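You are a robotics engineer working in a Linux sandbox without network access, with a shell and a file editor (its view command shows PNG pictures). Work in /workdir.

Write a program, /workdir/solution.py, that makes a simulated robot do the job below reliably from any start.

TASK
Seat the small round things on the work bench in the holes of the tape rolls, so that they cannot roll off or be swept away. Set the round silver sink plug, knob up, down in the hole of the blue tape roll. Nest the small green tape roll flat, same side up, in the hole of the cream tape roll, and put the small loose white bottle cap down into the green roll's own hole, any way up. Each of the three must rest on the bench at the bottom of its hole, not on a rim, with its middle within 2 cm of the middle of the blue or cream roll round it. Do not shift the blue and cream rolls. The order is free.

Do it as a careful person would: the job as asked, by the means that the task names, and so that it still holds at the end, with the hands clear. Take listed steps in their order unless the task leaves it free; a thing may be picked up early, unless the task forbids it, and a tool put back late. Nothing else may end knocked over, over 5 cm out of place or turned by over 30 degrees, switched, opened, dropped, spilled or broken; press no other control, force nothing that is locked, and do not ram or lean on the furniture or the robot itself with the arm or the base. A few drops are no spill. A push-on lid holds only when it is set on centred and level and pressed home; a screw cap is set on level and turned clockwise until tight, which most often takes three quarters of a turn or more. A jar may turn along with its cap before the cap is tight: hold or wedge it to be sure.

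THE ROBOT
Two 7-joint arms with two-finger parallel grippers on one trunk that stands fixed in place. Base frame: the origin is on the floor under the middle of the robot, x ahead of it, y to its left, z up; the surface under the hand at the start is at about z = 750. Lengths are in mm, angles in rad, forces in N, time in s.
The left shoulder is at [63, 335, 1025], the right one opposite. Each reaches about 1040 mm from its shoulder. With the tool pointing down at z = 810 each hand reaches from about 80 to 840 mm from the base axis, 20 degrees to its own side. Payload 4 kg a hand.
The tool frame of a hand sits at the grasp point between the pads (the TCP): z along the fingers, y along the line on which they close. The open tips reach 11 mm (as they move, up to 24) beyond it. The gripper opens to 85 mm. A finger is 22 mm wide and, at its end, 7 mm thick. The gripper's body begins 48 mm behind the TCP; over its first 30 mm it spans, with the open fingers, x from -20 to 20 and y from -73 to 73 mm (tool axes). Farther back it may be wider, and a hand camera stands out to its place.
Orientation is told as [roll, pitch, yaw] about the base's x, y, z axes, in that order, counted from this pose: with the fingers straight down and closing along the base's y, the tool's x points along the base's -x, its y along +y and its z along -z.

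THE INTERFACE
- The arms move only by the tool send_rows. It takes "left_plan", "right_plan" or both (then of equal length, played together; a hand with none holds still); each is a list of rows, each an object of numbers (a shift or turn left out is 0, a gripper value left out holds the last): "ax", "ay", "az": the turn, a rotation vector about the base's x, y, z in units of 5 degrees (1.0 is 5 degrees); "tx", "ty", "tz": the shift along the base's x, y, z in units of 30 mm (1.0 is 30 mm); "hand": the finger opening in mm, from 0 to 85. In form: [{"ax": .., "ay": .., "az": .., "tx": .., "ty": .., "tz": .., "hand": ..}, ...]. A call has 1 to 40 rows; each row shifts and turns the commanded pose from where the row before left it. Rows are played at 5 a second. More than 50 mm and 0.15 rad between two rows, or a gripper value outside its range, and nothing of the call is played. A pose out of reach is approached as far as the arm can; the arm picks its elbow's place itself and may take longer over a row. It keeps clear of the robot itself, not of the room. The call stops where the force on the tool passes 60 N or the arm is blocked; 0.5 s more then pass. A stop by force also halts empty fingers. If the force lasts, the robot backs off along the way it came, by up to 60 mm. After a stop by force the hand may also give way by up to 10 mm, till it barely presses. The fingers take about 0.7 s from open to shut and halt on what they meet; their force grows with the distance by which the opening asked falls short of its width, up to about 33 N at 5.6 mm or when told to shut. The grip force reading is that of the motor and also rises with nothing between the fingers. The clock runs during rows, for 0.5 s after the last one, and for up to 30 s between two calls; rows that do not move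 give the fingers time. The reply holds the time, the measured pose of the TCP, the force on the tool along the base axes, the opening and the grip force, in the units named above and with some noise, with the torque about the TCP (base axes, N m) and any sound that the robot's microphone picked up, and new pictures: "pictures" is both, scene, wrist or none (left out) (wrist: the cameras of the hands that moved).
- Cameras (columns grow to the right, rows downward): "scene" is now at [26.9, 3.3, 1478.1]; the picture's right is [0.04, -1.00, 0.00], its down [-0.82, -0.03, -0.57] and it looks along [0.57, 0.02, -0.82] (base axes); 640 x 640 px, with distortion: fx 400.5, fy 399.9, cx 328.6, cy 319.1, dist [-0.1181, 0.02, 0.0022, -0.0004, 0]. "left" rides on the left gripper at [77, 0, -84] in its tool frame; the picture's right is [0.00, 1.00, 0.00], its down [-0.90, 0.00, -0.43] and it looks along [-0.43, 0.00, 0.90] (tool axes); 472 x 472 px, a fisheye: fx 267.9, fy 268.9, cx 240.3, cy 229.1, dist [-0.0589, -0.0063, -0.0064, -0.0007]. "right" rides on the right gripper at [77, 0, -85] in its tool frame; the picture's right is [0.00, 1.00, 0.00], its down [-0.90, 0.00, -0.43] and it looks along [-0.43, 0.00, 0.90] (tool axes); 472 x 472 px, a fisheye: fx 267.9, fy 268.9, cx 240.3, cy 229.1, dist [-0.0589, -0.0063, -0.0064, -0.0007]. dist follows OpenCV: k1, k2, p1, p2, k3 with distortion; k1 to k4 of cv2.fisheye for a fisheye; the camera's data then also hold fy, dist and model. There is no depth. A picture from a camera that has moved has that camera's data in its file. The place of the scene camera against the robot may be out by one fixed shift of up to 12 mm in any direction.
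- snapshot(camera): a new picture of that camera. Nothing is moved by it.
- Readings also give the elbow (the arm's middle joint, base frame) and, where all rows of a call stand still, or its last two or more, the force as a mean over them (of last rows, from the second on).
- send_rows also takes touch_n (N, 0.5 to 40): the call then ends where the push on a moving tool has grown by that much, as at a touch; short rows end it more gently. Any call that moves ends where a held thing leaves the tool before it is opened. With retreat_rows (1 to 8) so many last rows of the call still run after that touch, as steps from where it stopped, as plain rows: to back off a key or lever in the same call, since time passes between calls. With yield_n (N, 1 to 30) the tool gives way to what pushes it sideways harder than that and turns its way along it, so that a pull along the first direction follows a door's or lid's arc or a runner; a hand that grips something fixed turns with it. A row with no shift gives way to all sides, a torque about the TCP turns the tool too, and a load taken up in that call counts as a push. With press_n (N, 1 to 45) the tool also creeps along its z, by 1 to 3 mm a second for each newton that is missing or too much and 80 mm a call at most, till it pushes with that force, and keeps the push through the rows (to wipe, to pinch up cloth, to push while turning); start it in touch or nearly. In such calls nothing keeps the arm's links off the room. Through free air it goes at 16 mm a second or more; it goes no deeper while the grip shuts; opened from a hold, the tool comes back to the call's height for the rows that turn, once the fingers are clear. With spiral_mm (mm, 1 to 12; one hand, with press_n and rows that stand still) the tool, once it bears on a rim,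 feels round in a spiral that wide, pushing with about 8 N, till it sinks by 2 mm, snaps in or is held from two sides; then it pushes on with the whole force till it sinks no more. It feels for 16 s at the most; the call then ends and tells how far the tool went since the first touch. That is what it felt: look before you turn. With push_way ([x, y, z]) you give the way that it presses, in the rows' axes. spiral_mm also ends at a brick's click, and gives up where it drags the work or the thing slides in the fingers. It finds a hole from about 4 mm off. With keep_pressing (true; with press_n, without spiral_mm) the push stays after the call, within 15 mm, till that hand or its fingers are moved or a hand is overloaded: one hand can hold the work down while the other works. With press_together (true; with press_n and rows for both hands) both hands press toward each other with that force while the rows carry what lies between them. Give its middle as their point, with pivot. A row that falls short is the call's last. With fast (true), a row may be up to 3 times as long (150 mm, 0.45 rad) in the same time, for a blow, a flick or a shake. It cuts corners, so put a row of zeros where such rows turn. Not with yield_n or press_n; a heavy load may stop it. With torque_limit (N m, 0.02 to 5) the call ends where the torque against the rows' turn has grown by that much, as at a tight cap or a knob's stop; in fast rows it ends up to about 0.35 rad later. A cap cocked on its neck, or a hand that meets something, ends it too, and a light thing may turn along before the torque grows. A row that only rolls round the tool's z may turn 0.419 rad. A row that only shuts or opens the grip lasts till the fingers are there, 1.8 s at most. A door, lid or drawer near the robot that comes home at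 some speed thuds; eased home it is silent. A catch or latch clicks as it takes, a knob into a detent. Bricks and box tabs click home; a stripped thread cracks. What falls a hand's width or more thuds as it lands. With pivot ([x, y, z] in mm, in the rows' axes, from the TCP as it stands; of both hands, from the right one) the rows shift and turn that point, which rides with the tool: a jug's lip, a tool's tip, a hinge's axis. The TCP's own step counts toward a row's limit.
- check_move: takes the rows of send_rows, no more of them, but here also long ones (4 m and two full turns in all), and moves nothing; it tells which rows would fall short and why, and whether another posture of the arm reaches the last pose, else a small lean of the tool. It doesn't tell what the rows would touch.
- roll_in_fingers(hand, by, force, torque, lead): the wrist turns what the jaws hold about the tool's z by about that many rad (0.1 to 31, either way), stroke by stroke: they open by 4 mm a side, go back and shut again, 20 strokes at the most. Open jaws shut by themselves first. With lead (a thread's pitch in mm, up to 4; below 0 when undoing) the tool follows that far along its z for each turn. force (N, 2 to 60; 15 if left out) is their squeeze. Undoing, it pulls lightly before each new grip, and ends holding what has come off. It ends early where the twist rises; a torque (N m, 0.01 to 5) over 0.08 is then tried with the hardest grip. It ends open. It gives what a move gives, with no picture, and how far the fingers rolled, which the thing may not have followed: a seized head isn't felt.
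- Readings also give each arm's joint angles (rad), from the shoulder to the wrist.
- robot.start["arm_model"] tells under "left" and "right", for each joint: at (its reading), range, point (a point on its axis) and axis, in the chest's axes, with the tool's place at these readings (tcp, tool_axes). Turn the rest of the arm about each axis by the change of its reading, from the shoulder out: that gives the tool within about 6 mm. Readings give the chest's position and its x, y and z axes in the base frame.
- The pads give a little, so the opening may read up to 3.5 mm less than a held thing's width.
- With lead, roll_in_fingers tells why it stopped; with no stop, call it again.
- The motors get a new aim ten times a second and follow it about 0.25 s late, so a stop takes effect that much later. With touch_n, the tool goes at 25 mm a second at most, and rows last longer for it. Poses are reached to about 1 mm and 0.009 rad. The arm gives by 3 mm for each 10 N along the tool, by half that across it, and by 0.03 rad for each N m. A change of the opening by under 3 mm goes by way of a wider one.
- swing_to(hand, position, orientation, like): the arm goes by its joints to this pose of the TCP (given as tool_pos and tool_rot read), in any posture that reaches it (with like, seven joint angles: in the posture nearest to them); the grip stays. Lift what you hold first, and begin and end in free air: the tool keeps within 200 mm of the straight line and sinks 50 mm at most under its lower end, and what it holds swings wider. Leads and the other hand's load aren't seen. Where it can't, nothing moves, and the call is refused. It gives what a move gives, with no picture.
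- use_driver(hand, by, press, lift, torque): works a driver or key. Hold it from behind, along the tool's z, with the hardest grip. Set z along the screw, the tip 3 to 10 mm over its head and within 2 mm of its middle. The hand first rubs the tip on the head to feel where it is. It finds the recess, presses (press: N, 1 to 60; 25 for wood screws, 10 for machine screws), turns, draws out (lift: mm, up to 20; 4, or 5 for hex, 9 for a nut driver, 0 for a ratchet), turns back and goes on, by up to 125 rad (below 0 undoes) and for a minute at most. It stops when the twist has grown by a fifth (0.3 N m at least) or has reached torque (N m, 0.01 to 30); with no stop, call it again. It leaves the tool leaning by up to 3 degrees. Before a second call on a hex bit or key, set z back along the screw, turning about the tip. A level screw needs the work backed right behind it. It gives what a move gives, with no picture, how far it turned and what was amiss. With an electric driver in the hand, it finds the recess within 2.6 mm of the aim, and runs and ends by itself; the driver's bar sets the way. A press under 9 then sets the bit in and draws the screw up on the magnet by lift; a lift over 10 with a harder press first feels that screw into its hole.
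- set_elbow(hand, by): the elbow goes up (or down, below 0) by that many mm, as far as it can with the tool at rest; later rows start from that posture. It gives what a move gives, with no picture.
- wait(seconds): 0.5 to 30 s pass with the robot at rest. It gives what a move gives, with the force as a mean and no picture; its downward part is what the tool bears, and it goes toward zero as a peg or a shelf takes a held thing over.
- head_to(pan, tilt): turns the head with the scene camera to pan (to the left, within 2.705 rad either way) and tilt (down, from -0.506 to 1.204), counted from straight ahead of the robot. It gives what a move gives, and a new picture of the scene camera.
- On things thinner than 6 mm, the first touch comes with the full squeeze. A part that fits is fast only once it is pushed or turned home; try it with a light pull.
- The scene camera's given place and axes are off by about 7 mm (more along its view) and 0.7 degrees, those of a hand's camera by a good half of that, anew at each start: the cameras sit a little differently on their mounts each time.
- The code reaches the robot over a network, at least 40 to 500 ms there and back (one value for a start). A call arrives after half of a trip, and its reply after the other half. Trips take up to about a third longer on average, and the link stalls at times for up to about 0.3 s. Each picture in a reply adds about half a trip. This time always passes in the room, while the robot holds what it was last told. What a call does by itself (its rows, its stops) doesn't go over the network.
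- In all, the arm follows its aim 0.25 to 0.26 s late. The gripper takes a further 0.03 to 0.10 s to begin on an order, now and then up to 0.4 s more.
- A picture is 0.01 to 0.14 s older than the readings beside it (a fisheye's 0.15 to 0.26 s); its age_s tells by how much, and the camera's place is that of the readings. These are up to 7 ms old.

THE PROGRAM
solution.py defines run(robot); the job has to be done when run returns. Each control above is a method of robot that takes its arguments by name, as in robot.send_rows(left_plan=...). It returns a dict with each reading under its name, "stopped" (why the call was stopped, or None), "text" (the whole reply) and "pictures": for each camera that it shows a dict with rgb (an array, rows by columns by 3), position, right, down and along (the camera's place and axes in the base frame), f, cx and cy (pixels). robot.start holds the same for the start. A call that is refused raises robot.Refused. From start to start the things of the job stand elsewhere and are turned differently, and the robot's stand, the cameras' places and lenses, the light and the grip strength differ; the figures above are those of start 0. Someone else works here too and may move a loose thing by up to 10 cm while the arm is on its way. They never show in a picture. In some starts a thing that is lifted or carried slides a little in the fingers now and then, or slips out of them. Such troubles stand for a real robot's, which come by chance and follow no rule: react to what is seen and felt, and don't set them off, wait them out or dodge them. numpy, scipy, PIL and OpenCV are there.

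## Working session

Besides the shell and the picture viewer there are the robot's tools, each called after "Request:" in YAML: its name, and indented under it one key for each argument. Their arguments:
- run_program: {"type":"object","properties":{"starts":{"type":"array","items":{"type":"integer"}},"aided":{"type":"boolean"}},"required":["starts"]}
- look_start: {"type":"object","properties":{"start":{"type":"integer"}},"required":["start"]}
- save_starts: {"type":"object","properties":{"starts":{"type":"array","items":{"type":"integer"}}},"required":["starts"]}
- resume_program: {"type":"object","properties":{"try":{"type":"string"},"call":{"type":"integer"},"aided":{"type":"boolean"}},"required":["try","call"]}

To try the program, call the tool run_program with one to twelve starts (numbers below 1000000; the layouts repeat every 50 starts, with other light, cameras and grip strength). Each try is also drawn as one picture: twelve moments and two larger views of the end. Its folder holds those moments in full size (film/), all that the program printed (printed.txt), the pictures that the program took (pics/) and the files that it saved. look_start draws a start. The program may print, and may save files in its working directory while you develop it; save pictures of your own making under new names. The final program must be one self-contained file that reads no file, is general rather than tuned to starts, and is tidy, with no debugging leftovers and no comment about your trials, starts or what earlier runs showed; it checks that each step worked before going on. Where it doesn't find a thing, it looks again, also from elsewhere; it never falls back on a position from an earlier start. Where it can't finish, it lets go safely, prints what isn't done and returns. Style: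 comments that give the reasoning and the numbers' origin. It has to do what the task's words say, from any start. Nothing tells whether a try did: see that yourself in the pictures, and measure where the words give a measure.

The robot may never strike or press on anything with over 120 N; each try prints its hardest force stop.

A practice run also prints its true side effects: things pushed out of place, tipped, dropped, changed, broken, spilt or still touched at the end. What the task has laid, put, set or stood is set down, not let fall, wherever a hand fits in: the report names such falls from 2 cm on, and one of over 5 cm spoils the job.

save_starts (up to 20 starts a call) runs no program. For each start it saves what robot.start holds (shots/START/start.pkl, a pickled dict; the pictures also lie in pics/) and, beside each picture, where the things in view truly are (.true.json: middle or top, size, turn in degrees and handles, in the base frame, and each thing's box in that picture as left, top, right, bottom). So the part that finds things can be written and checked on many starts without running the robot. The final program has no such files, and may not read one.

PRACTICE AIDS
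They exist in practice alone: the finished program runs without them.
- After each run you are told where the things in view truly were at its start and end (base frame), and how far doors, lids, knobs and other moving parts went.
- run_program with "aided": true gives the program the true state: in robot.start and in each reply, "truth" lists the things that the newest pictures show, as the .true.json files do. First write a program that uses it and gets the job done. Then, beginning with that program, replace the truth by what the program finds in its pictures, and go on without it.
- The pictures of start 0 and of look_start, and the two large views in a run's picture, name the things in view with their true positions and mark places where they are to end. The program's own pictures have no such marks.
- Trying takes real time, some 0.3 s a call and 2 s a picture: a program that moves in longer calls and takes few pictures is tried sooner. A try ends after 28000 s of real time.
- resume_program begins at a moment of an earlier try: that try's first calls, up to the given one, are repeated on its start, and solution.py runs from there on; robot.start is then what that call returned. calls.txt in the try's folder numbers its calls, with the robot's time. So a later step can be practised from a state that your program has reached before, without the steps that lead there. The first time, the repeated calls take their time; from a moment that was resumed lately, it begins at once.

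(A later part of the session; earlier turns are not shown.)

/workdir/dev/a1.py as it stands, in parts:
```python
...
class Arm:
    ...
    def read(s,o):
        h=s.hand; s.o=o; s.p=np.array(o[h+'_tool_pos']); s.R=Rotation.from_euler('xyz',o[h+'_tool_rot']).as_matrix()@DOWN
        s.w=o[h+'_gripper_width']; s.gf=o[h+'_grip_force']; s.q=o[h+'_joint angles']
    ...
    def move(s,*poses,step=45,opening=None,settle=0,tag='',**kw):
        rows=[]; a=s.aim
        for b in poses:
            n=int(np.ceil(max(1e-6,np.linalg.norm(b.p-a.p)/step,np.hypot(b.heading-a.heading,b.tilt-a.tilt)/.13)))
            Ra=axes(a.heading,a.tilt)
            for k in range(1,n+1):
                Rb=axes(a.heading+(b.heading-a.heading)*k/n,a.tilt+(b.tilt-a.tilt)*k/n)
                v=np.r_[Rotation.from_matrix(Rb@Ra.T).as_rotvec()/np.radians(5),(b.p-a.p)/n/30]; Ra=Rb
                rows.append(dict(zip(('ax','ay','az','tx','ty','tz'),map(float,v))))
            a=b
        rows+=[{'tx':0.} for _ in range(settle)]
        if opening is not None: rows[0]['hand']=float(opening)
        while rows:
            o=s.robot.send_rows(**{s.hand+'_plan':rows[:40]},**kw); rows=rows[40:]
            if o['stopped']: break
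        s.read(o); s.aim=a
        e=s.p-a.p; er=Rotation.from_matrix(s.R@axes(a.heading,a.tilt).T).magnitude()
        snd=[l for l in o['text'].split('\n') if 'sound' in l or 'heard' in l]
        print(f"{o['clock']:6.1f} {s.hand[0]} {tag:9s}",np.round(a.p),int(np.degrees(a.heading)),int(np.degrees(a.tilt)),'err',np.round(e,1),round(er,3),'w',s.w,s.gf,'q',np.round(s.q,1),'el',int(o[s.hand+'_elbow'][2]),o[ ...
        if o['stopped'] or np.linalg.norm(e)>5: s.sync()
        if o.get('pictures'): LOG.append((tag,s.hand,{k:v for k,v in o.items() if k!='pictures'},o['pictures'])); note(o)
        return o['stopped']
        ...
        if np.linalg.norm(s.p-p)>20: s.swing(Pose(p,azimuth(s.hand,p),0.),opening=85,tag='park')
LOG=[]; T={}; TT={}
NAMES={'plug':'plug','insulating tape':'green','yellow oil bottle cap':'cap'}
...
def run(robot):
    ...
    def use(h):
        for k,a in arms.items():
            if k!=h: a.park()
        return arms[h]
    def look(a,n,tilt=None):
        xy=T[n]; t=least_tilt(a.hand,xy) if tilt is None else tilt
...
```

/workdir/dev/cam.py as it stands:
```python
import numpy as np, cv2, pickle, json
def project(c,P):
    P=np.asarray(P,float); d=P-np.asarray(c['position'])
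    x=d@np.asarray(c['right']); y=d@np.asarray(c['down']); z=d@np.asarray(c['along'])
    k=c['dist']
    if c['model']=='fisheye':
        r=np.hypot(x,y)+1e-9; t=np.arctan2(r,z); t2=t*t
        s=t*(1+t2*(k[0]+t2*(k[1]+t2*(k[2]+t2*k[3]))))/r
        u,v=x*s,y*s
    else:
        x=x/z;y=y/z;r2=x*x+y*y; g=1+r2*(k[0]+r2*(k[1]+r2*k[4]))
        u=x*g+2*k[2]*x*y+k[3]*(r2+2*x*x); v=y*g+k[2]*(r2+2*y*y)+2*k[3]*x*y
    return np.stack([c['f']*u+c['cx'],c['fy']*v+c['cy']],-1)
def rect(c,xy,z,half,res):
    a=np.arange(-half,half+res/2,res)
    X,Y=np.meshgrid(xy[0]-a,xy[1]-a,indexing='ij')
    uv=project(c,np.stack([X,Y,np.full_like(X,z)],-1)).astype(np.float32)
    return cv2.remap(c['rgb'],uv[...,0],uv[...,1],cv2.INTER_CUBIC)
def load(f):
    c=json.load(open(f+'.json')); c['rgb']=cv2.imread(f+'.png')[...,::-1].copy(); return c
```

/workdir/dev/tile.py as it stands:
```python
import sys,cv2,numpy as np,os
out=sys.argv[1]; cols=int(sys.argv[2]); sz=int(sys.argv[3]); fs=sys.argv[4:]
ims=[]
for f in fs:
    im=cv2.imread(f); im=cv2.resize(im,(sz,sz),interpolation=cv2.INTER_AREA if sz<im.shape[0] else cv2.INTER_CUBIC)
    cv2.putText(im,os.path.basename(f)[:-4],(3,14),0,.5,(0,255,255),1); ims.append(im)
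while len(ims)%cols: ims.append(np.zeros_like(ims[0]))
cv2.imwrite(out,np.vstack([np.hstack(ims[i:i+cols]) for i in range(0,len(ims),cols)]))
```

```bash
cd /workdir; python3 - <<'E'
s=open('dev/a1.py').read()
s=s.replace("        return arms[h]\n","        return arms.get(h)\n")
s=s.replace("LOG=[]; T={}","import builtins; F=open('trace.txt','w')\ndef print(*a): builtins.print(*a,file=F,flush=True)\nLOG=[]; T={}")
s=s.replace("o['stopped'] or '',snd","(o['stopped'] or '')[:90],snd")
open('dev/a1.py','w').write(s)
E
cp dev/a1.py solution.py; grep -n "^\[" runs/005_start0/printed.txt | head -3; sed -n 1,40p runs/005_start11/printed.txt | cut -c1-150
```

```text
3:['plug', 'work bench', 'insulating tape', 'yellow oil bottle cap', 'matt black helmet', 'yellow glue pack', 'white glaze bottle cap']
   7.8 l park      [ 175.  750. 1080.] 74 0 err [-0.8 -0.1  0.6] 0.004 w 85.2 0.1 q [-1.3  0.3 -0.   1.4  0.   1.5 -0. ] el 1426  
  14.1 r park      [ 450. -520. 1080.] -25 0 err [-0.3 -0.5 -0.1] 0.006 w 85.2 0.0 q [-0.5  0.3 -0.1  1.4  0.   1.4  0. ] el 1428  
['plug', 'work bench', 'insulating tape', 'yellow oil bottle cap', 'matt black helmet', 'yellow glue pack', 'white glaze bottle cap', 'grey buffing cl
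{'blue': array([ 602., -249.]), 'cream': array([669., 132.]), 'plug': array([991., -15.]), 'green': array([898., 211.]), 'cap': array([750., -56.])}
plug {'left': array([57., 16.]), 'right': array([54.,  0.])}
stage (80.0, array([ 630., -110.]))
  20.4 r look plug [943. -32. 825.] 19 54 err [-0.2 -0.5  0.2] 0.005 w 85.2 0.1 q [ 0.3  1.3 -0.1  0.8  0.3  0.2 -0.2] el 1148  
  22.0 r above     [980. -19. 817.] 19 54 err [ 0.9  0.3 -0.5] 0.005 w 45.2 0.1 q [ 0.3  1.5 -0.2  0.4  0.2  0.4 -0.1] el 1076  
  24.1 r down      [980. -19. 785.] 19 54 err [ 0.5 -0.2 -0.3] 0.005 w 45.2 0.0 q [ 0.3  1.5 -0.2  0.4  0.2  0.3 -0.1] el 1054  
  25.3 r grip 0 20.6 42.4 [-0.6, -0.4, 0.0] 
  27.2 r lift      [980. -19. 820.] 19 54 err [-0.3 -0.2 -0.2] 0.005 w 20.6 42.7 q [ 0.3  1.4 -0.2  0.4  0.2  0.4 -0.1] el 1078  
        truth plug ((991.0, -15.0, 798.0), 0)
  31.3 r carry     [ 619. -114.  820.] 21 54 err [ 0.4 -1.5  1. ] 0.002 w 20.6 42.8 q [ 0.5  0.8  0.2  2.2  0.1 -0.8 -0.2] el 1314  
        truth plug ((630.0, -112.0, 799.0), 0)
  34.2 r set       [ 619. -114.  781.] 21 54 err [-0.1 -0.5  4.2] 0.002 w 20.6 42.7 q [ 0.5  0.9  0.2  2.2  0.1 -0.9 -0.2] el 1278 stopped in row 10 (
        truth plug ((630.0, -111.0, 764.0), 0)
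  35.2 r grip 31 30.6 0.1 [-0.5, 0.3, -0.9] 
  36.5 r up        [ 619. -115.  820.] 21 54 err [-0.2  1.  -0.5] 0.001 w 30.6 0.2 q [ 0.5  0.8  0.2  2.2  0.1 -0.8 -0.2] el 1312  
        truth plug ((629.0, -111.0, 763.0), 0)
plug {'left': array([ 3., 16.]), 'right': array([0., 0.])}
  39.6 r look plug [ 583. -129.  821.] 21 0 err [-0.2  1.1 -0.1] 0.003 w 85.0 0.0 q [ 0.3  0.8 -0.1  1.4  0.1  0.9 -0.1] el 1308  
  41.1 r above     [ 629. -111.  818.] 21 0 err [-0.6  1.9  1. ] 0.002 w 45.2 0.0 q [ 0.3  0.9 -0.1  1.2  0.1  1.1 -0.1] el 1280  
  43.1 r down      [ 629. -111.  786.] 21 0 err [-0.7  0.7 -0.8] 0.002 w 45.2 0.0 q [ 0.3  1.  -0.1  1.2  0.1  1.  -0.1] el 1264  
  44.4 r grip 0 20.4 42.5 [-0.3, -0.2, 0.3] 
        truth plug ((629.0, -110.0, 763.0), 0)
  46.2 r lift      [ 629. -111.  821.] 21 0 err [-0.9  0.   0.6] 0.002 w 20.4 42.7 q [ 0.3  0.9 -0.1  1.2  0.1  1.1 -0.1] el 1281  
        truth plug ((629.0, -111.0, 799.0), 0)
  48.5 r carry     [ 602. -249.  821.] 9 0 err [-1.2  0.8  0.2] 0.003 w 20.4 43.4 q [ 0.1  0.8 -0.1  1.4  0.1  0.9 -0. ] el 1322  
        truth plug ((602.0, -248.0, 799.0), 0)
  51.4 r set       [ 602. -249.  782.] 9 0 err [-0.9  1.   3.9] 0.002 w 20.4 43.1 q [ 0.1  0.8 -0.1  1.5  0.1  0.8 -0. ] el 1305 stopped in row 10 (ri
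        truth plug ((602.0, -248.0, 764.0), 0)
  52.6 r grip 31 30.8 0.0 [-0.8, 0.3, -0.8] 
  53.9 r up        [ 601. -248.  821.] 9 0 err [-1.   0.1  0.2] 0.002 w 30.8 0.1 q [ 0.1  0.8 -0.1  1.4  0.1  0.9 -0. ] el 1323  
        truth plug ((602.0, -248.0, 763.0), 0)
  55.9 r look blue [ 553. -257.  821.] 9 0 err [ 0.7 -1.2 -0. ] 0.003 w 85.2 0.1 q [ 0.1  0.7 -0.1  1.6  0.1  0.8 -0. ] el 1345  
green {'left': array([25.,  0.]), 'right': array([59., 11.])}
stage (80.0, array([ 630., -100.]))
  58.9 r park      [ 450. -520. 1080.] -25 0 err [ 0.3 -0.8  0.8] 0.004 w 85.2 0.0 q [-0.4  0.3  0.1  1.4 -0.   1.5  0.1] el 1422  
  64.9 l look green [850. 218. 825.] -8 25 err [-1.3 -1.   2.3] 0.002 w 85.2 0.0 q [ 0.   1.1 -0.3  0.8  0.4  0.8 -0.2] el 1213  
  66.4 l above     [896. 211. 806.] -8 25 err [-1.  -1.1  0.3] 0.004 w 85.2 0.1 q [ 0.1  1.3 -0.3  0.5  0.3  1.  -0.1] el 1138  
```

Request:
run_program:
  starts: [1,2,4,5,6,7,8,10]
  aided: true

```text
start 1: the program ran to its end; ended at 92 s after 35 calls; force stops 0; side effects: none; picture: runs/006_start1/film.png
truly, at the start (base frame, mm): plug middle [824.0, 317.0, 763.0], turned 129.0 degrees; work bench top [1027.0, 67.0, 750.0], turned -135.0 degrees; insulating tape middle [747.0, 118.0, 759.0], turned 155.0 degrees; yellow oil bottle cap middle [750.0, 14.0, 759.0], turned -135.0 degrees; masking tape middle [431.0, -67.0, 762.0], turned -135.0 degrees; masking tape middle [575.0, -29.0, 762.0], turned -135.0 degrees; grey buffing cloth middle [717.0, -368.0, 759.0]; yellow glue pack middle [805.0, -441.0, 881.0], turned -133.0 degrees; yellow polishing cloth middle [836.0, -223.0, 754.0]; orange applicator sponge middle [863.0, -144.0, 762.0]
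truly, at the end (base frame, mm): plug middle [432.0, -66.0, 763.0], turned 84.0 degrees; work bench top [1027.0, 67.0, 750.0], turned -135.0 degrees; insulating tape middle [576.0, -29.0, 759.0], turned 137.0 degrees; yellow oil bottle cap middle [575.0, -30.0, 759.0], turned -146.0 degrees; matt black helmet middle [349.0, -670.0, 764.0], turned -45.0 degrees; white glaze bottle cap middle [816.0, -523.0, 883.0], turned -135.0 degrees; yellow glue pack middle [805.0, -441.0, 881.0], turned -133.0 degrees; yellow oil bottle middle [789.0, -496.0, 821.0], turned -135.0 degrees; grey buffing cloth middle [717.0, -368.0, 759.0]; matt black helmet visor middle [278.0, -740.0, 734.0], turned to -0.0 degrees (shut 0.0, open 75.0); brown compound tub lid middle [839.0, -467.0, 860.0], turned -135.0 degrees
truly, parts that move: matt black helmet visor turns from 0 (shut) to 75 (open) degrees: -0 at the start, -0 to -0 on the way, -0 at the end; grey helmet visor turns from 0 (shut) to 75 (open) degrees: -0 at the start, -0 to -0 on the way, -0 at the end; black and yellow helmet visor turns from 0 (shut) to 75 (open) degrees: -0 at the start, -0 to -0 on the way, -0 at the end; white helmet visor turns from 0 (shut) to 75 (open) degrees: -0 at the start, -0 to -0 on the way, -0 at the end

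start 2: the program ran to its end; ended at 90 s after 36 calls; force stops 0; side effects: none; picture: runs/006_start2/film.png
truly, at the start (base frame, mm): plug middle [924.0, 196.0, 763.0], turned -17.0 degrees; work bench top [1063.0, 32.0, 750.0], turned -135.0 degrees; insulating tape middle [772.0, 112.0, 759.0], turned -64.0 degrees; yellow oil bottle cap middle [785.0, -21.0, 759.0], turned -135.0 degrees; masking tape middle [501.0, -95.0, 762.0], turned -135.0 degrees; masking tape middle [595.0, -191.0, 762.0], turned -135.0 degrees; grey buffing cloth middle [752.0, -404.0, 759.0]; yellow polishing cloth middle [871.0, -259.0, 754.0]
truly, at the end (base frame, mm): plug middle [595.0, -192.0, 763.0], turned -52.0 degrees; work bench top [1063.0, 32.0, 750.0], turned -135.0 degrees; insulating tape middle [502.0, -96.0, 759.0], turned -91.0 degrees; yellow oil bottle cap middle [504.0, -98.0, 759.0], turned -124.0 degrees; matt black helmet middle [384.0, -705.0, 764.0], turned -45.0 degrees; yellow glue pack middle [840.0, -476.0, 881.0], turned -133.0 degrees; white glaze bottle cap middle [851.0, -558.0, 883.0], turned -135.0 degrees
truly, parts that move: grey helmet visor turns from 0 (shut) to 75 (open) degrees: -0 at the start, -0 to -0 on the way, -0 at the end; white helmet visor turns from 0 (shut) to 75 (open) degrees: -0 at the start, -0 to -0 on the way, -0 at the end; black and yellow helmet visor turns from 0 (shut) to 75 (open) degrees: -0 at the start, -0 to -0 on the way, -0 at the end

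start 4: the program ran to its end; ended at 113 s after 45 calls; force stops 0; side effects: none; picture: runs/006_start4/film.png
truly, at the start (base frame, mm): plug middle [793.0, 207.0, 763.0], turned -153.0 degrees; work bench top [992.0, 32.0, 750.0], turned -135.0 degrees; insulating tape middle [885.0, 262.0, 759.0], turned 152.0 degrees; yellow oil bottle cap middle [714.0, -21.0, 759.0], turned -135.0 degrees; masking tape middle [573.0, -147.0, 762.0], turned -135.0 degrees; masking tape middle [444.0, 33.0, 762.0], turned -135.0 degrees
truly, at the end (base frame, mm): plug middle [573.0, -147.0, 763.0], turned 173.0 degrees; work bench top [992.0, 32.0, 750.0], turned -135.0 degrees; insulating tape middle [444.0, 33.0, 759.0], turned 120.0 degrees; yellow oil bottle cap middle [443.0, 37.0, 759.0], turned -111.0 degrees; matt black helmet middle [313.0, -705.0, 764.0], turned -45.0 degrees; yellow glue pack middle [770.0, -476.0, 881.0], turned -133.0 degrees; white glaze bottle cap middle [780.0, -558.0, 883.0], turned -135.0 degrees; yellow oil bottle middle [754.0, -531.0, 821.0], turned -135.0 degrees; grey buffing cloth middle [682.0, -404.0, 759.0]; brown compound tub lid middle [803.0, -502.0, 860.0], turned -135.0 degrees; white glaze bottle middle [781.0, -557.0, 821.0], turned -135.0 degrees; paper towel middle [843.0, -513.0, 865.0]
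truly, parts that move: grey helmet visor turns from 0 (shut) to 75 (open) degrees: -0 at the start, -0 to -0 on the way, -0 at the end; white helmet visor turns from 0 (shut) to 75 (open) degrees: -0 at the start, -0 to -0 on the way, -0 at the end

start 5: the program ran to its end; ended at 93 s after 36 calls; force stops 0; side effects: none; picture: runs/006_start5/film.png
truly, at the start (base frame, mm): plug middle [960.0, 114.0, 763.0], turned -55.0 degrees; work bench top [1063.0, 32.0, 750.0], turned -135.0 degrees; insulating tape middle [735.0, 91.0, 759.0], turned -151.0 degrees; yellow oil bottle cap middle [785.0, -21.0, 759.0], turned -135.0 degrees; masking tape middle [491.0, -85.0, 762.0], turned -135.0 degrees; masking tape middle [668.0, -234.0, 762.0], turned -135.0 degrees; grey buffing cloth middle [752.0, -404.0, 759.0]; yellow polishing cloth middle [871.0, -259.0, 754.0]; yellow glue pack middle [840.0, -476.0, 881.0], turned -133.0 degrees; orange applicator sponge middle [898.0, -179.0, 762.0]
truly, at the end (base frame, mm): plug middle [667.0, -234.0, 763.0], turned -85.0 degrees; work bench top [1063.0, 32.0, 750.0], turned -135.0 degrees; insulating tape middle [491.0, -85.0, 759.0], turned -175.0 degrees; yellow oil bottle cap middle [492.0, -86.0, 759.0], turned -125.0 degrees; matt black helmet middle [384.0, -705.0, 764.0], turned -45.0 degrees; yellow glue pack middle [840.0, -476.0, 881.0], turned -133.0 degrees; white glaze bottle cap middle [851.0, -558.0, 883.0], turned -135.0 degrees
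truly, parts that move: matt black helmet visor turns from 0 (shut) to 75 (open) degrees: -0 at the start, -0 to -0 on the way, -0 at the end; grey helmet visor turns from 0 (shut) to 75 (open) degrees: -0 at the start, -0 to -0 on the way, -0 at the end; white helmet visor turns from 0 (shut) to 75 (open) degrees: -0 at the start, -0 to -0 on the way, -0 at the end; black and yellow helmet visor turns from 0 (shut) to 75 (open) degrees: -0 at the start, -0 to -0 on the way, -0 at the end

start 6: the program ran to its end; ended at 95 s after 37 calls; force stops 0; side effects: none; picture: runs/006_start6/film.png
truly, at the start (base frame, mm): plug middle [842.0, 1.0, 763.0], turned 45.0 degrees; work bench top [1063.0, -39.0, 750.0], turned -135.0 degrees; insulating tape middle [684.0, 142.0, 759.0], turned -22.0 degrees; yellow oil bottle cap middle [785.0, -92.0, 759.0], turned -135.0 degrees; masking tape middle [681.0, -300.0, 762.0], turned -135.0 degrees; masking tape middle [486.0, -66.0, 762.0], turned -135.0 degrees; grey buffing cloth middle [752.0, -474.0, 759.0]; yellow glue pack middle [840.0, -547.0, 881.0], turned -133.0 degrees; yellow polishing cloth middle [871.0, -329.0, 754.0]; yellow oil bottle middle [824.0, -602.0, 821.0], turned -135.0 degrees; brown compound tub lid middle [874.0, -573.0, 860.0], turned -135.0 degrees; orange applicator sponge middle [898.0, -250.0, 762.0]
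truly, at the end (base frame, mm): plug middle [681.0, -300.0, 763.0], turned 25.0 degrees; work bench top [1063.0, -39.0, 750.0], turned -135.0 degrees; insulating tape middle [487.0, -65.0, 759.0], turned -47.0 degrees; yellow oil bottle cap middle [487.0, -67.0, 759.0], turned -121.0 degrees; matt black helmet middle [384.0, -776.0, 764.0], turned -45.0 degrees; yellow glue pack middle [840.0, -547.0, 881.0], turned -133.0 degrees; grey buffing cloth middle [752.0, -474.0, 759.0]
truly, parts that move: white helmet visor turns from 0 (shut) to 75 (open) degrees: -0 at the start, -0 to -0 on the way, -0 at the end; grey helmet visor turns from 0 (shut) to 75 (open) degrees: -0 at the start, -0 to -0 on the way, -0 at the end

start 7: the program ran to its end; ended at 112 s after 46 calls; force stops 0; side effects: none; picture: runs/006_start7/film.png
truly, at the start (base frame, mm): plug middle [885.0, 305.0, 763.0], turned 68.0 degrees; work bench top [1063.0, 32.0, 750.0], turned -135.0 degrees; insulating tape middle [740.0, 85.0, 759.0], turned 60.0 degrees; yellow oil bottle cap middle [785.0, -21.0, 759.0], turned -135.0 degrees; masking tape middle [605.0, -237.0, 762.0], turned -135.0 degrees; masking tape middle [523.0, -25.0, 762.0], turned -135.0 degrees; grey buffing cloth middle [752.0, -404.0, 759.0]; yellow polishing cloth middle [871.0, -259.0, 754.0]; orange applicator sponge middle [898.0, -179.0, 762.0]
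truly, at the end (base frame, mm): plug middle [607.0, -233.0, 763.0], turned 23.0 degrees; work bench top [1063.0, 32.0, 750.0], turned -135.0 degrees; insulating tape middle [524.0, -24.0, 759.0], turned 36.0 degrees; yellow oil bottle cap middle [522.0, -21.0, 759.0], turned -128.0 degrees; matt black helmet middle [384.0, -705.0, 764.0], turned -45.0 degrees; yellow glue pack middle [840.0, -476.0, 881.0], turned -133.0 degrees; white glaze bottle cap middle [851.0, -558.0, 883.0], turned -135.0 degrees
truly, parts that move: grey helmet visor turns from 0 (shut) to 75 (open) degrees: -0 at the start, -0 to -0 on the way, -0 at the end; black and yellow helmet visor turns from 0 (shut) to 75 (open) degrees: -0 at the start, -0 to -0 on the way, -0 at the end; white helmet visor turns from 0 (shut) to 75 (open) degrees: -0 at the start, -0 to -0 on the way, -0 at the end

start 8: the program ran to its end; ended at 243 s after 97 calls; force stops 0; side effects: masking tape was pushed out of place; picture: runs/006_start8/film.png
truly, at the start (base frame, mm): plug middle [768.0, 178.0, 763.0], turned -122.0 degrees; work bench top [1027.0, 67.0, 750.0], turned -135.0 degrees; insulating tape middle [737.0, 277.0, 759.0], turned 51.0 degrees; yellow oil bottle cap middle [750.0, 14.0, 759.0], turned -135.0 degrees; masking tape middle [595.0, -190.0, 762.0], turned -135.0 degrees; masking tape middle [605.0, 37.0, 762.0], turned -135.0 degrees
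truly, at the end (base frame, mm): plug middle [595.0, -190.0, 763.0], turned -152.0 degrees; work bench top [1027.0, 67.0, 750.0], turned -135.0 degrees; insulating tape middle [497.0, -137.0, 759.0], turned 15.0 degrees; yellow oil bottle cap middle [497.0, -137.0, 759.0], turned 160.0 degrees; matt black helmet middle [349.0, -670.0, 764.0], turned -45.0 degrees; white glaze bottle cap middle [816.0, -523.0, 883.0], turned -135.0 degrees; yellow glue pack middle [805.0, -441.0, 881.0], turned -133.0 degrees; yellow oil bottle middle [789.0, -496.0, 821.0], turned -135.0 degrees; grey buffing cloth middle [717.0, -368.0, 759.0]; matt black helmet visor middle [278.0, -740.0, 734.0], turned to -0.0 degrees (shut 0.0, open 75.0); brown compound tub lid middle [839.0, -467.0, 860.0], turned -135.0 degrees
truly, parts that move: matt black helmet visor turns from 0 (shut) to 75 (open) degrees: -0 at the start, -0 to -0 on the way, -0 at the end; grey helmet visor turns from 0 (shut) to 75 (open) degrees: -0 at the start, -0 to -0 on the way, -0 at the end; black and yellow helmet visor turns from 0 (shut) to 75 (open) degrees: -0 at the start, -0 to -0 on the way, -0 at the end; white helmet visor turns from 0 (shut) to 75 (open) degrees: -0 at the start, -0 to -0 on the way, -0 at the end

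start 10: the program ran to its end; ended at 122 s after 44 calls; force stops 0; side effects: none; picture: runs/006_start10/film.png
truly, at the start (base frame, mm): plug middle [923.0, 152.0, 763.0], turned 27.0 degrees; work bench top [1063.0, 32.0, 750.0], turned -135.0 degrees; insulating tape middle [841.0, 386.0, 759.0], turned 48.0 degrees; yellow oil bottle cap middle [785.0, -21.0, 759.0], turned -135.0 degrees; masking tape middle [622.0, -141.0, 762.0], turned -135.0 degrees; masking tape middle [779.0, 198.0, 762.0], turned -135.0 degrees; orange applicator sponge middle [898.0, -179.0, 762.0]; yellow polishing cloth middle [871.0, -259.0, 754.0]; grey buffing cloth middle [752.0, -404.0, 759.0]
truly, at the end (base frame, mm): plug middle [622.0, -143.0, 763.0], turned -2.0 degrees; work bench top [1063.0, 32.0, 750.0], turned -135.0 degrees; insulating tape middle [779.0, 198.0, 759.0], turned 33.0 degrees; yellow oil bottle cap middle [778.0, 197.0, 759.0], turned -119.0 degrees; matt black helmet middle [384.0, -705.0, 764.0], turned -45.0 degrees; yellow glue pack middle [840.0, -476.0, 881.0], turned -133.0 degrees; white glaze bottle cap middle [851.0, -558.0, 883.0], turned -135.0 degrees
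truly, parts that move: grey helmet visor turns from 0 (shut) to 75 (open) degrees: -0 at the start, -0 to -0 on the way, -0 at the end; white helmet visor turns from 0 (shut) to 75 (open) degrees: -0 at the start, -0 to -0 on the way, -0 at the end; black and yellow helmet visor turns from 0 (shut) to 75 (open) degrees: -0 at the start, -0 to -0 on the way, -0 at the end
```

```bash
cd /workdir; cut -c1-170 runs/006_start8/trace.txt | sed 's/err.* w /w /; s/ q \[.*el [0-9]*//' | sed -n 18,75p; echo; grep -h "truth" runs/006_start{1,2,4,5,6,7,10}/trace.txt | grep -v ", 0)$"; sed 's/err.* w /w /; s/ q \[.*el [0-9]*//' runs/006_start7/trace.txt | sed -n 5,22p | cut -c1-150
```

```text
  41.1 l look blue [ 560. -156.  822.] -44 8 w 84.7 0.0  
plug {'left': array([0., 8.]), 'right': array([23.,  0.])}
  45.0 l look plug [668. 191. 822.] -13 8 w 84.7 0.1  
  47.0 l above     [715. 180. 819.] -13 8 w 44.7 0.1  
  49.5 l down      [715. 180. 787.] -13 8 w 44.7 0.1  
  51.0 l grip 0 20.1 19.8 [-0.7, -0.8, 1.3] 
        truth plug ((716.0, 181.0, 763.0), 0)
  53.6 l lift      [715. 180. 822.] -13 8 w 0.2 16.3 stopped in row 6 (left hand): the held thin
        truth plug ((715.0, 182.0, 763.0), 0)
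  57.7 l look blue [ 560. -156.  822.] -44 8 w 84.9 0.1  
plug {'left': array([0., 8.]), 'right': array([23.,  0.])}
  61.6 l look plug [667. 193. 822.] -13 8 w 84.9 0.0  
  63.6 l above     [714. 182. 819.] -13 8 w 44.8 0.1  
  66.1 l down      [714. 182. 787.] -13 8 w 44.8 0.0  
  67.6 l grip 0 19.9 19.8 [-0.4, -1.1, 0.3] 
        truth plug ((715.0, 182.0, 764.0), 0)
  69.9 l lift      [714. 182. 822.] -13 8 w 19.9 19.9  
        truth plug ((716.0, 182.0, 798.0), 0)
  74.7 l carry     [ 594. -189.  822.] -44 8 w 19.9 19.5  
        truth plug ((595.0, -189.0, 796.0), 5)
  77.8 l set       [ 594. -189.  783.] -44 8 w 19.9 20.3 stopped in row 10 (left hand): the forc
        truth plug ((596.0, -190.0, 764.0), 0)
  79.3 l grip 31 31.1 0.0 [-1.1, -1.1, -0.1] 
  80.9 l up        [ 596. -189.  829.] -44 8 w 31.1 0.0  
        truth plug ((595.0, -190.0, 763.0), 0)
  83.4 l look blue [ 560. -156.  822.] -44 8 w 85.2 0.1  
green {'left': array([0., 0.]), 'right': array([38.,  0.])}
  87.5 l look green [687. 281. 821.] -4 0 w 85.2 0.1  
  89.5 l above     [737. 277. 811.] -4 0 w 0.1 16.3  
  92.0 l down      [737. 277. 779.] -4 0 w 0.1 16.2  
  94.2 l grip 17 24.7 1.9 [0.4, -0.6, 0.3] 
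        truth green ((735.0, 277.0, 759.0), 0)
  96.5 l lift      [737. 277. 814.] -4 0 w 16.7 0.0  
        truth green ((736.0, 277.0, 793.0), 0)
 100.7 l carry     [605.  37. 814.] -28 0 w 17.2 0.1  
        truth green ((606.0, 45.0, 772.0), 25)
        truth cream ((566.0, -28.0, 763.0), 0)
 103.0 l carry     [566. -28. 814.] -28 0 w 17.2 0.0  
        truth green ((567.0, -22.0, 772.0), 25)
        truth cream ((527.0, -95.0, 762.0), 0)
 104.6 l set       [566. -28. 775.] -28 0 w 17.2 0.1 stopped in row 2 (left hand): the force on 
        truth green ((567.0, -21.0, 771.0), 25)
        truth cream ((526.0, -95.0, 762.0), 0)
 106.1 l grip 0 0.0 14.7 [0.1, 0.1, 0.0] 
 107.7 l up        [564. -28. 851.] -28 0 w 0.0 14.4  
        truth green ((567.0, -21.0, 772.0), 25)
 110.2 l look cream [489. -61. 821.] -42 0 w 85.4 0.1  
green {'left': array([0., 0.]), 'right': array([0., 0.])}
 112.7 l look green [526.   8. 821.] -35 0 w 85.4 0.0  
 114.7 l above     [567. -21. 811.] -35 0 w 0.0 16.1  
        truth green ((580.0, -13.0, 759.0), 0)
 117.2 l look cream [489. -61. 821.] -42 0 w 85.0 0.0  
green {'left': array([0., 0.]), 'right': array([0., 0.])}
 119.7 l look green [539.  15. 821.] -33 0 w 85.0 0.2  
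 121.7 l above     [580. -13. 811.] -33 0 w 0.0 16.0  
 124.2 l down      [580. -13. 779.] -33 0 w 0.0 15.9  
 125.7 l grip 17 17.6 0.1 [1.2, 0.4, 1.6] 
 128.0 l lift      [580. -13. 814.] -33 0 w 16.3 0.1  

        truth plug ((593.0, -194.0, 797.0), 1)
        truth cap ((443.0, 30.0, 795.0), 3)
        truth cap ((442.0, 31.0, 767.0), 3)
        truth plug ((606.0, -233.0, 795.0), 1)
        truth plug ((606.0, -233.0, 789.0), 1)
plug {'left': array([21., 15.]), 'right': array([inf,  0.])}
  21.0 l look plug [836. 307. 824.] -2 21 w 85.1 0.1  
  22.4 l above     [882. 305. 820.] -2 21 w 45.0 0.0  
  24.5 l down      [882. 305. 788.] -2 21 w 45.0 0.0  
  25.7 l grip 0 20.1 30.7 [0.6, -0.3, 0.3] 
        truth plug ((884.0, 305.0, 764.0), 0)
  27.5 l lift      [882. 305. 823.] -2 21 w 20.1 30.5  
        truth plug ((884.0, 305.0, 799.0), 0)
  29.6 l carry     [ 603. -235.  823.] -46 21 w 0.1 24.3 stopped in row 7 (left hand): the held thing left the tool; the commanded pose is now the  
        truth plug ((873.0, 279.0, 763.0), 0)
  31.4 l lost      [819. 182. 824.] -11 21 w 0.1 24.4  
  32.6 l grip 45 44.8 0.0 [0.2, -0.5, 0.3] 
  33.6 l           [819. 182. 854.] -11 21 w 44.8 0.0  
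  37.2 l look blue [ 572. -202.  824.] -46 14 w 84.8 0.1  
plug {'left': array([19., 15.]), 'right': array([68.,  0.])}
  41.7 l look plug [825. 282. 824.] -3 19 w 84.8 0.0  
        truth green ((723.0, 165.0, 759.0), 0)
  43.2 l above     [870. 279. 820.] -3 19 w 44.7 0.0  
```

```bash
cd /workdir; cut -c1-170 runs/006_start8/trace.txt | sed 's/err.* w /w /; s/ q \[.*el [0-9]*//' | sed -n '5,17p;76,140p' | grep -v "look\|above\|down"| cut -c1-100; echo; for s in 4 7; do echo == $s; grep "truth\|held\|carry\|lift\|grip 0\|grip 17" runs/006_start$s/trace.txt | sed 's/err.* w /w /; s/ q \[.*el [0-9]*//' | cut -c1-90; done;  python3 dev/tile.py dev/a.png 6 316 $(ls runs/006_start8/pics/*_left.png | sed -n '12,29p')
```

```text
plug {'left': array([3., 8.]), 'right': array([30.,  0.])}
        truth plug ((716.0, 183.0, 763.0), 0)
  28.0 l grip 0 19.9 20.0 [-0.7, 0.4, 0.5] 
        truth plug ((716.0, 182.0, 764.0), 0)
  30.4 l lift      [715. 183. 822.] -13 8 w 0.0 15.4  
        truth plug ((716.0, 180.0, 763.0), 0)
  31.6 l carry     [ 594. -189.  822.] -44 8 w 0.0 14.9 stopped in row 1 (left hand): the hel
  34.0 l lost      [716. 180. 823.] -12 8 w 0.0 14.8  
  35.7 l grip 45 44.8 0.1 [-0.5, 0.1, 0.2] 
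  37.0 l           [716. 180. 853.] -12 8 w 44.8 0.0  
        truth green ((582.0, -13.0, 759.0), 0)
 130.4 l carry     [526. -95. 814.] -42 0 w 16.3 0.1  
 133.5 l set       [526. -95. 775.] -42 0 w 16.3 0.0  
 135.0 l grip 0 0.1 15.8 [0.1, 0.4, -0.6] 
 136.5 l up        [526. -95. 810.] -42 0 w 0.1 16.3  
green {'left': array([0., 0.]), 'right': array([0., 0.])}
 147.4 l grip 17 18.1 0.1 [-0.8, -0.7, 1.3] 
 149.7 l lift      [582. -13. 814.] -33 0 w 17.8 0.0  
        truth green ((585.0, -15.0, 759.0), 0)
 152.1 l carry     [526. -95. 814.] -42 0 w 17.8 0.1  
 155.2 l set       [526. -95. 775.] -42 0 w 17.8 0.2  
 156.7 l grip 0 0.3 16.2 [0.7, 0.1, 1.1] 
 158.2 l up        [526. -95. 810.] -42 0 w 0.3 15.8  
green {'left': array([0., 0.]), 'right': array([0., 0.])}
 169.2 l grip 17 17.9 0.0 [-0.2, -1.0, 1.6] 
 171.6 l lift      [585. -15. 814.] -33 0 w 16.3 0.1  
        truth green ((585.0, -15.0, 783.0), 0)
 173.9 l carry     [526. -95. 814.] -42 0 w 16.8 0.0  
        truth green ((528.0, -94.0, 785.0), 1)
        truth cream ((497.0, -138.0, 762.0), 0)
 176.0 l carry     [ 497. -138.  814.] -42 0 w 16.8 0.0  
        truth green ((498.0, -137.0, 786.0), 1)
 179.0 l set       [ 497. -138.  775.] -42 0 w 16.8 0.1 stopped in row 9 (left hand): the force 
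        truth green ((498.0, -138.0, 760.0), 0)
 180.7 l grip 0 0.0 15.9 [-0.6, 0.0, -0.4] 
 182.2 l up        [ 498. -138.  822.] -42 0 w 0.0 17.1  
        truth green ((497.0, -137.0, 759.0), 0)
cap {'left': array([10.,  0.]), 'right': array([12.,  0.])}
 194.2 l grip 0 27.6 19.6 [1.1, 0.2, 0.2] 
        truth cap ((750.0, 15.0, 759.0), 0)
 196.5 l lift      [749.  14. 820.] -25 10 w 27.6 19.7  
        truth cap ((749.0, 15.0, 794.0), 0)
 199.6 l carry     [ 496. -136.  820.] -47 10 w 0.0 12.2 stopped in row 10 (left hand): the held
        truth cap ((647.0, -93.0, 759.0), 180)
 201.9 l lost      [572. -91. 822.] -41 10 w 0.0 12.4  
 203.8 l grip 55 54.5 0.1 [0.4, -0.2, 0.4] 
 205.0 l           [572. -91. 852.] -41 10 w 54.5 0.0  
cap {'left': array([4., 0.]), 'right': array([0., 0.])}
 214.8 l park      [ 175.  750. 1080.] 74 0 w 85.0 0.0  
 225.1 r grip 0 27.5 19.4 [-1.3, -0.3, 1.1] 
        truth cap ((647.0, -92.0, 759.0), 180)
 227.4 r lift      [647. -93. 818.] 22 0 w 27.5 19.7  
        truth cap ((647.0, -93.0, 794.0), 180)
 230.3 r carry     [ 497. -137.  818.] 24 0 w 27.5 19.7  
        truth cap ((495.0, -138.0, 795.0), 180)
 233.2 r set       [ 497. -137.  779.] 24 0 w 27.5 19.3 stopped in row 9 (right hand): the force
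        truth cap ((496.0, -138.0, 768.0), 180)
 234.7 r grip 38 39.1 0.1 [-1.2, 0.0, -0.2] 
 236.2 r up        [ 498. -137.  828.] 24 0 w 39.1 0.2  

== 4
  22.7 l grip 0 20.1 36.4 [0.1, 0.6, 0.4] 
        truth plug ((792.0, 206.0, 764.0), 0)
  24.8 l lift      [792. 207. 822.] -9 7 w 20.1 36.3  
        truth plug ((793.0, 206.0, 799.0), 0)
  29.4 l carry     [ 573. -147.  822.] -43 7 w 20.1 36.7  
        truth plug ((574.0, -148.0, 797.0), 0)
        truth plug ((573.0, -147.0, 764.0), 0)
        truth plug ((573.0, -147.0, 763.0), 0)
  47.1 l grip 0 61.5 36.7 [0.7, 0.4, -0.4] 
        truth green ((885.0, 261.0, 760.0), 0)
  49.2 l lift      [884. 262. 809.] -5 22 w 61.5 36.4  
        truth green ((885.0, 261.0, 795.0), 0)
  53.8 l carry     [579.  -9. 809.] -33 22 w 61.5 36.7  
        truth green ((580.0, -11.0, 794.0), 0)
        truth green ((582.0, -12.0, 760.0), 0)
        truth green ((582.0, -12.0, 759.0), 0)
  67.0 l grip 17 17.6 0.2 [-0.2, 0.3, 1.9] 
  69.0 l lift      [582. -12. 814.] -33 0 w 17.6 0.0  
        truth green ((581.0, -11.0, 795.0), 0)
  71.5 l carry     [444.  33. 814.] -38 0 w 17.6 0.1  
        truth green ((442.0, 33.0, 796.0), 0)
        truth green ((444.0, 33.0, 760.0), 0)
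  76.1 l grip 0 0.0 27.6 [0.5, -1.0, -0.4] 
        truth green ((444.0, 33.0, 759.0), 0)
  94.8 r grip 0 27.8 36.5 [0.4, -0.4, 0.8] 
  96.8 r lift      [714. -21. 819.] 25 3 w 27.8 36.9  
        truth cap ((714.0, -21.0, 794.0), 0)
 100.4 r carry     [444.  33. 819.] 44 3 w 27.1 36.8  
        truth cap ((443.0, 30.0, 795.0), 3)
        truth cap ((442.0, 31.0, 767.0), 3)
        truth cap ((443.0, 37.0, 759.0), 0)
== 7
  25.7 l grip 0 20.1 30.7 [0.6, -0.3, 0.3] 
        truth plug ((884.0, 305.0, 764.0), 0)
  27.5 l lift      [882. 305. 823.] -2 21 w 20.1 30.5  
        truth plug ((884.0, 305.0, 799.0), 0)
  29.6 l carry     [ 603. -235.  823.] -46 21 w 0.1 24.3 stopped in row 7 (left hand): the
        truth plug ((873.0, 279.0, 763.0), 0)
        truth green ((723.0, 165.0, 759.0), 0)
  46.4 l grip 0 20.0 31.1 [0.4, -0.6, -0.2] 
        truth plug ((874.0, 282.0, 763.0), 0)
  48.2 l lift      [870. 279. 823.] -3 19 w 20.0 31.0  
        truth plug ((874.0, 283.0, 799.0), 0)
  54.1 l carry     [ 603. -235.  823.] -46 19 w 20.0 31.2  
        truth plug ((606.0, -233.0, 795.0), 1)
        truth plug ((606.0, -233.0, 789.0), 1)
        truth plug ((607.0, -233.0, 763.0), 0)
        truth blue ((606.0, -236.0, 762.0), 0)
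  68.2 l grip 17 17.7 0.1 [-0.2, -0.4, 1.6] 
        truth green ((724.0, 166.0, 759.0), 0)
  70.1 l lift      [723. 165. 814.] -14 0 w 17.7 0.0  
        truth green ((724.0, 166.0, 794.0), 0)
  73.5 l carry     [523. -25. 814.] -38 0 w 17.7 0.1  
        truth green ((523.0, -24.0, 794.0), 0)
        truth green ((524.0, -25.0, 760.0), 0)
  77.7 l grip 0 0.0 24.5 [-0.5, 0.2, 0.5] 
        truth green ((523.0, -24.0, 759.0), 0)
  96.2 r grip 0 27.0 30.4 [-0.2, -0.2, -0.5] 
  98.1 r lift      [783. -22. 820.] 23 14 w 27.0 31.0  
        truth cap ((785.0, -21.0, 794.0), 0)
 101.3 r carry     [521. -25. 820.] 34 14 w 27.0 31.1  
        truth cap ((523.0, -24.0, 795.0), 0)
        truth green ((524.0, -24.0, 759.0), 0)
        truth cap ((523.0, -24.0, 768.0), 0)
        truth cap ((522.0, -21.0, 759.0), 0)
```

View /workdir/dev/a.png

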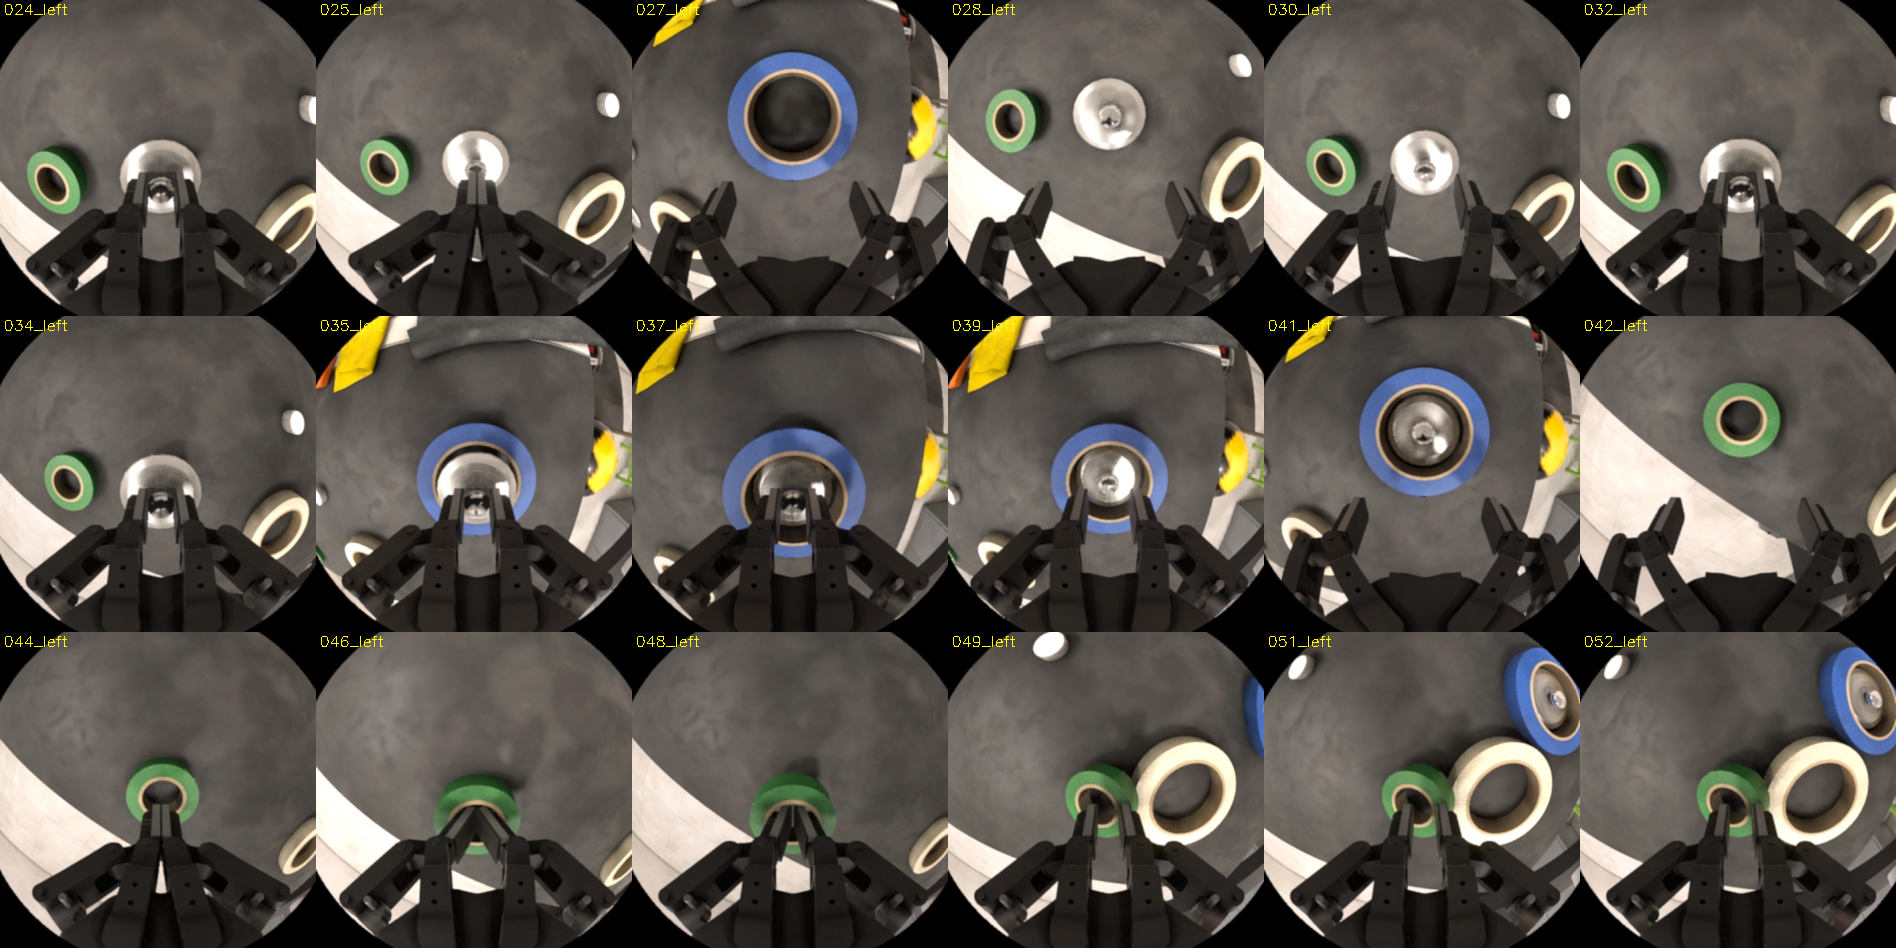

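```bash
cd /workdir/dev; cat > data.py <<'E'
import pickle,glob,numpy as np
NAMES={'plug':'plug','insulating tape':'green','yellow oil bottle cap':'cap'}
def logs(pat):
    for f in sorted(glob.glob('/workdir/runs/'+pat+'/log.pkl')):
        yield f.split('/')[-2],pickle.load(open(f,'rb'))
def truth(o):
    return {NAMES[t['name']]:t for t in o.get('truth',[]) if t['name'] in NAMES}
def rolls(run):
    import re
    l=[l for l in open(f'/workdir/runs/{run}/trace.txt') if l.startswith("{'blue")][0]
    return eval(l,{'array':np.array})
E
cat > t.py <<'E'
from cam import *; from data import *
np.set_printoptions(precision=2,suppress=True,linewidth=200)
def ring(c,xy,z,r0,r1):
    a=np.linspace(0,6.28,40); r=np.linspace(r0,r1,5)
    P=np.stack([xy[0]+np.outer(r,np.cos(a)),xy[1]+np.outer(r,np.sin(a)),np.full((5,40),z)],-1)
    uv=project(c,P).astype(np.float32); return cv2.remap(c['rgb'],uv[...,0],uv[...,1],cv2.INTER_LINEAR).reshape(-1,3).astype(float)
S={'blue':(775,44,53),'cream':(775,44,53),'green':(769,23,28),'cap':(768,0,9),'plug':(758,12,30)}
for run,L in logs('006*'):
    T=rolls(run); c=L[0][3]['scene']; out=run[4:]+' '
    for n in S:
        b=np.median(ring(c,T[n],750,75,90),0); v=ring(c,T[n],*S[n])
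        out+=f"{n}{np.log(np.median(v,0)/b)} " if n!='plug' else f"plug{np.log(np.percentile(v.mean(1),[10,50,90])/b.mean())} b{b}"
    print(out); out='   hand '; seen=set()
    for tag,h,o,p in L[1:]:
        n=tag[5:]
        if tag.startswith('look') and n not in seen:
            seen.add(n); c=p[h]; xy=truth(o).get(n,{}).get('centre',T[n])
            b=np.median(ring(c,xy,750,75,90),0); v=ring(c,xy,*S[n])
            out+=f"{n}{np.log(np.median(v,0)/b)} " if n!='plug' else f"plug{np.log(np.percentile(v.mean(1),[10,50,90])/b.mean())} b{b} "
    print(out)
ims=[]
for run,L in logs('006_start8'):
    for tag,h,o,p in L[-8:]: ims.append(p[h]['rgb'])
cv2.imwrite('a.png',np.vstack([np.hstack(ims[:4]),np.hstack(ims[4:])])[...,::-1])
E
python3 t.py
```

```text
start1 blue[0.08 0.41 0.89] cream[1.11 1.03 0.91] green[-0.09  0.1  -0.32] cap[1.19 1.18 1.17] plug[0.35 0.67 0.99] b[57.  59.  60.5]
   hand plug[0.61 0.94 1.17] b[69.  67.  65.5] blue[0.1  0.39 0.85] green[0.01 0.49 0.07] cream[1.14 1.11 1.02] cap[1.1  1.09 1.09] 
start10 blue[-0.13 -0.09  0.1 ] cream[0.38 0.36 0.26] green[-0.05  0.11 -0.07] cap[ 0.   -0.03  0.  ] plug[-0.07  0.73  1.06] b[58.  57.5 53.5]
   hand plug[0.5  0.76 1.27] b[73. 72. 70.] blue[0.03 0.36 0.83] green[0.07 0.51 0.14] cream[0.96 0.96 0.92] cap[1.12 1.14 1.16] 
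start2 blue[0.13 0.47 0.95] cream[1.34 1.3  1.18] green[-0.25 -0.1  -0.53] cap[1.17 1.16 1.16] plug[-0.16  0.49  0.89] b[56. 56. 55.]
   hand plug[0.62 0.92 1.39] b[58.5 57.  56. ] blue[0.16 0.47 0.96] green[-0.05  0.48  0.03] cream[1.1  1.06 0.94] cap[1.23 1.22 1.21] 
start4 blue[-0.02  0.36  0.83] cream[1.11 1.07 0.98] green[ 0.14  0.25 -0.13] cap[1.32 1.33 1.33] plug[0.21 0.83 1.29] b[65. 64. 62.]
   hand plug[0.13 0.82 1.17] b[81.  80.  76.5] blue[0.08 0.38 0.76] green[0.12 0.56 0.15] cream[0.91 0.95 0.86] cap[1.25 1.25 1.25] 
start5 blue[0.07 0.44 0.95] cream[1.33 1.31 1.22] green[0.14 0.59 0.14] cap[1.43 1.43 1.46] plug[0.42 0.62 0.94] b[60. 60. 56.]
   hand plug[0.52 0.77 1.2 ] b[77.  77.  74.5] blue[0.05 0.38 0.9 ] green[-0.06  0.42  0.  ] cream[1.03 1.02 0.95] cap[1.21 1.19 1.21] 
start6 blue[-0.04  0.21  0.47] cream[0.96 0.93 0.83] green[0.15 0.57 0.17] cap[1.07 1.07 1.05] plug[0.29 0.81 1.1 ] b[54.  55.  55.5]
   hand plug[0.36 0.69 1.09] b[61. 64. 66.] blue[0.11 0.37 0.86] green[0.05 0.53 0.11] cream[1.14 1.11 0.99] cap[1.17 1.15 1.13] 
start7 blue[0.03 0.35 0.63] cream[1.13 1.08 0.97] green[-0.12 -0.11 -0.48] cap[0.87 0.88 0.89] plug[-0.11  0.71  1.13] b[62. 63. 63.]
   hand plug[0.31 0.62 1.13] b[79.5 79.  78.5] blue[0.11 0.43 0.93] green[0.01 0.48 0.07] cream[1.05 1.04 0.98] cap[1.16 1.16 1.17] 
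start8 blue[0.12 0.44 0.89] cream[0.94 0.89 0.78] green[-0.33 -0.22 -0.46] cap[0.71 0.7  0.7 ] plug[-0.01  0.68  0.89] b[62. 60. 56.]
   hand plug[0.48 0.94 1.15] b[87. 81. 75.] blue[0.06 0.36 0.82] green[0.02 0.5  0.09] cream[0.14 0.16 0.15] cap[0.83 0.9  0.96] 
```

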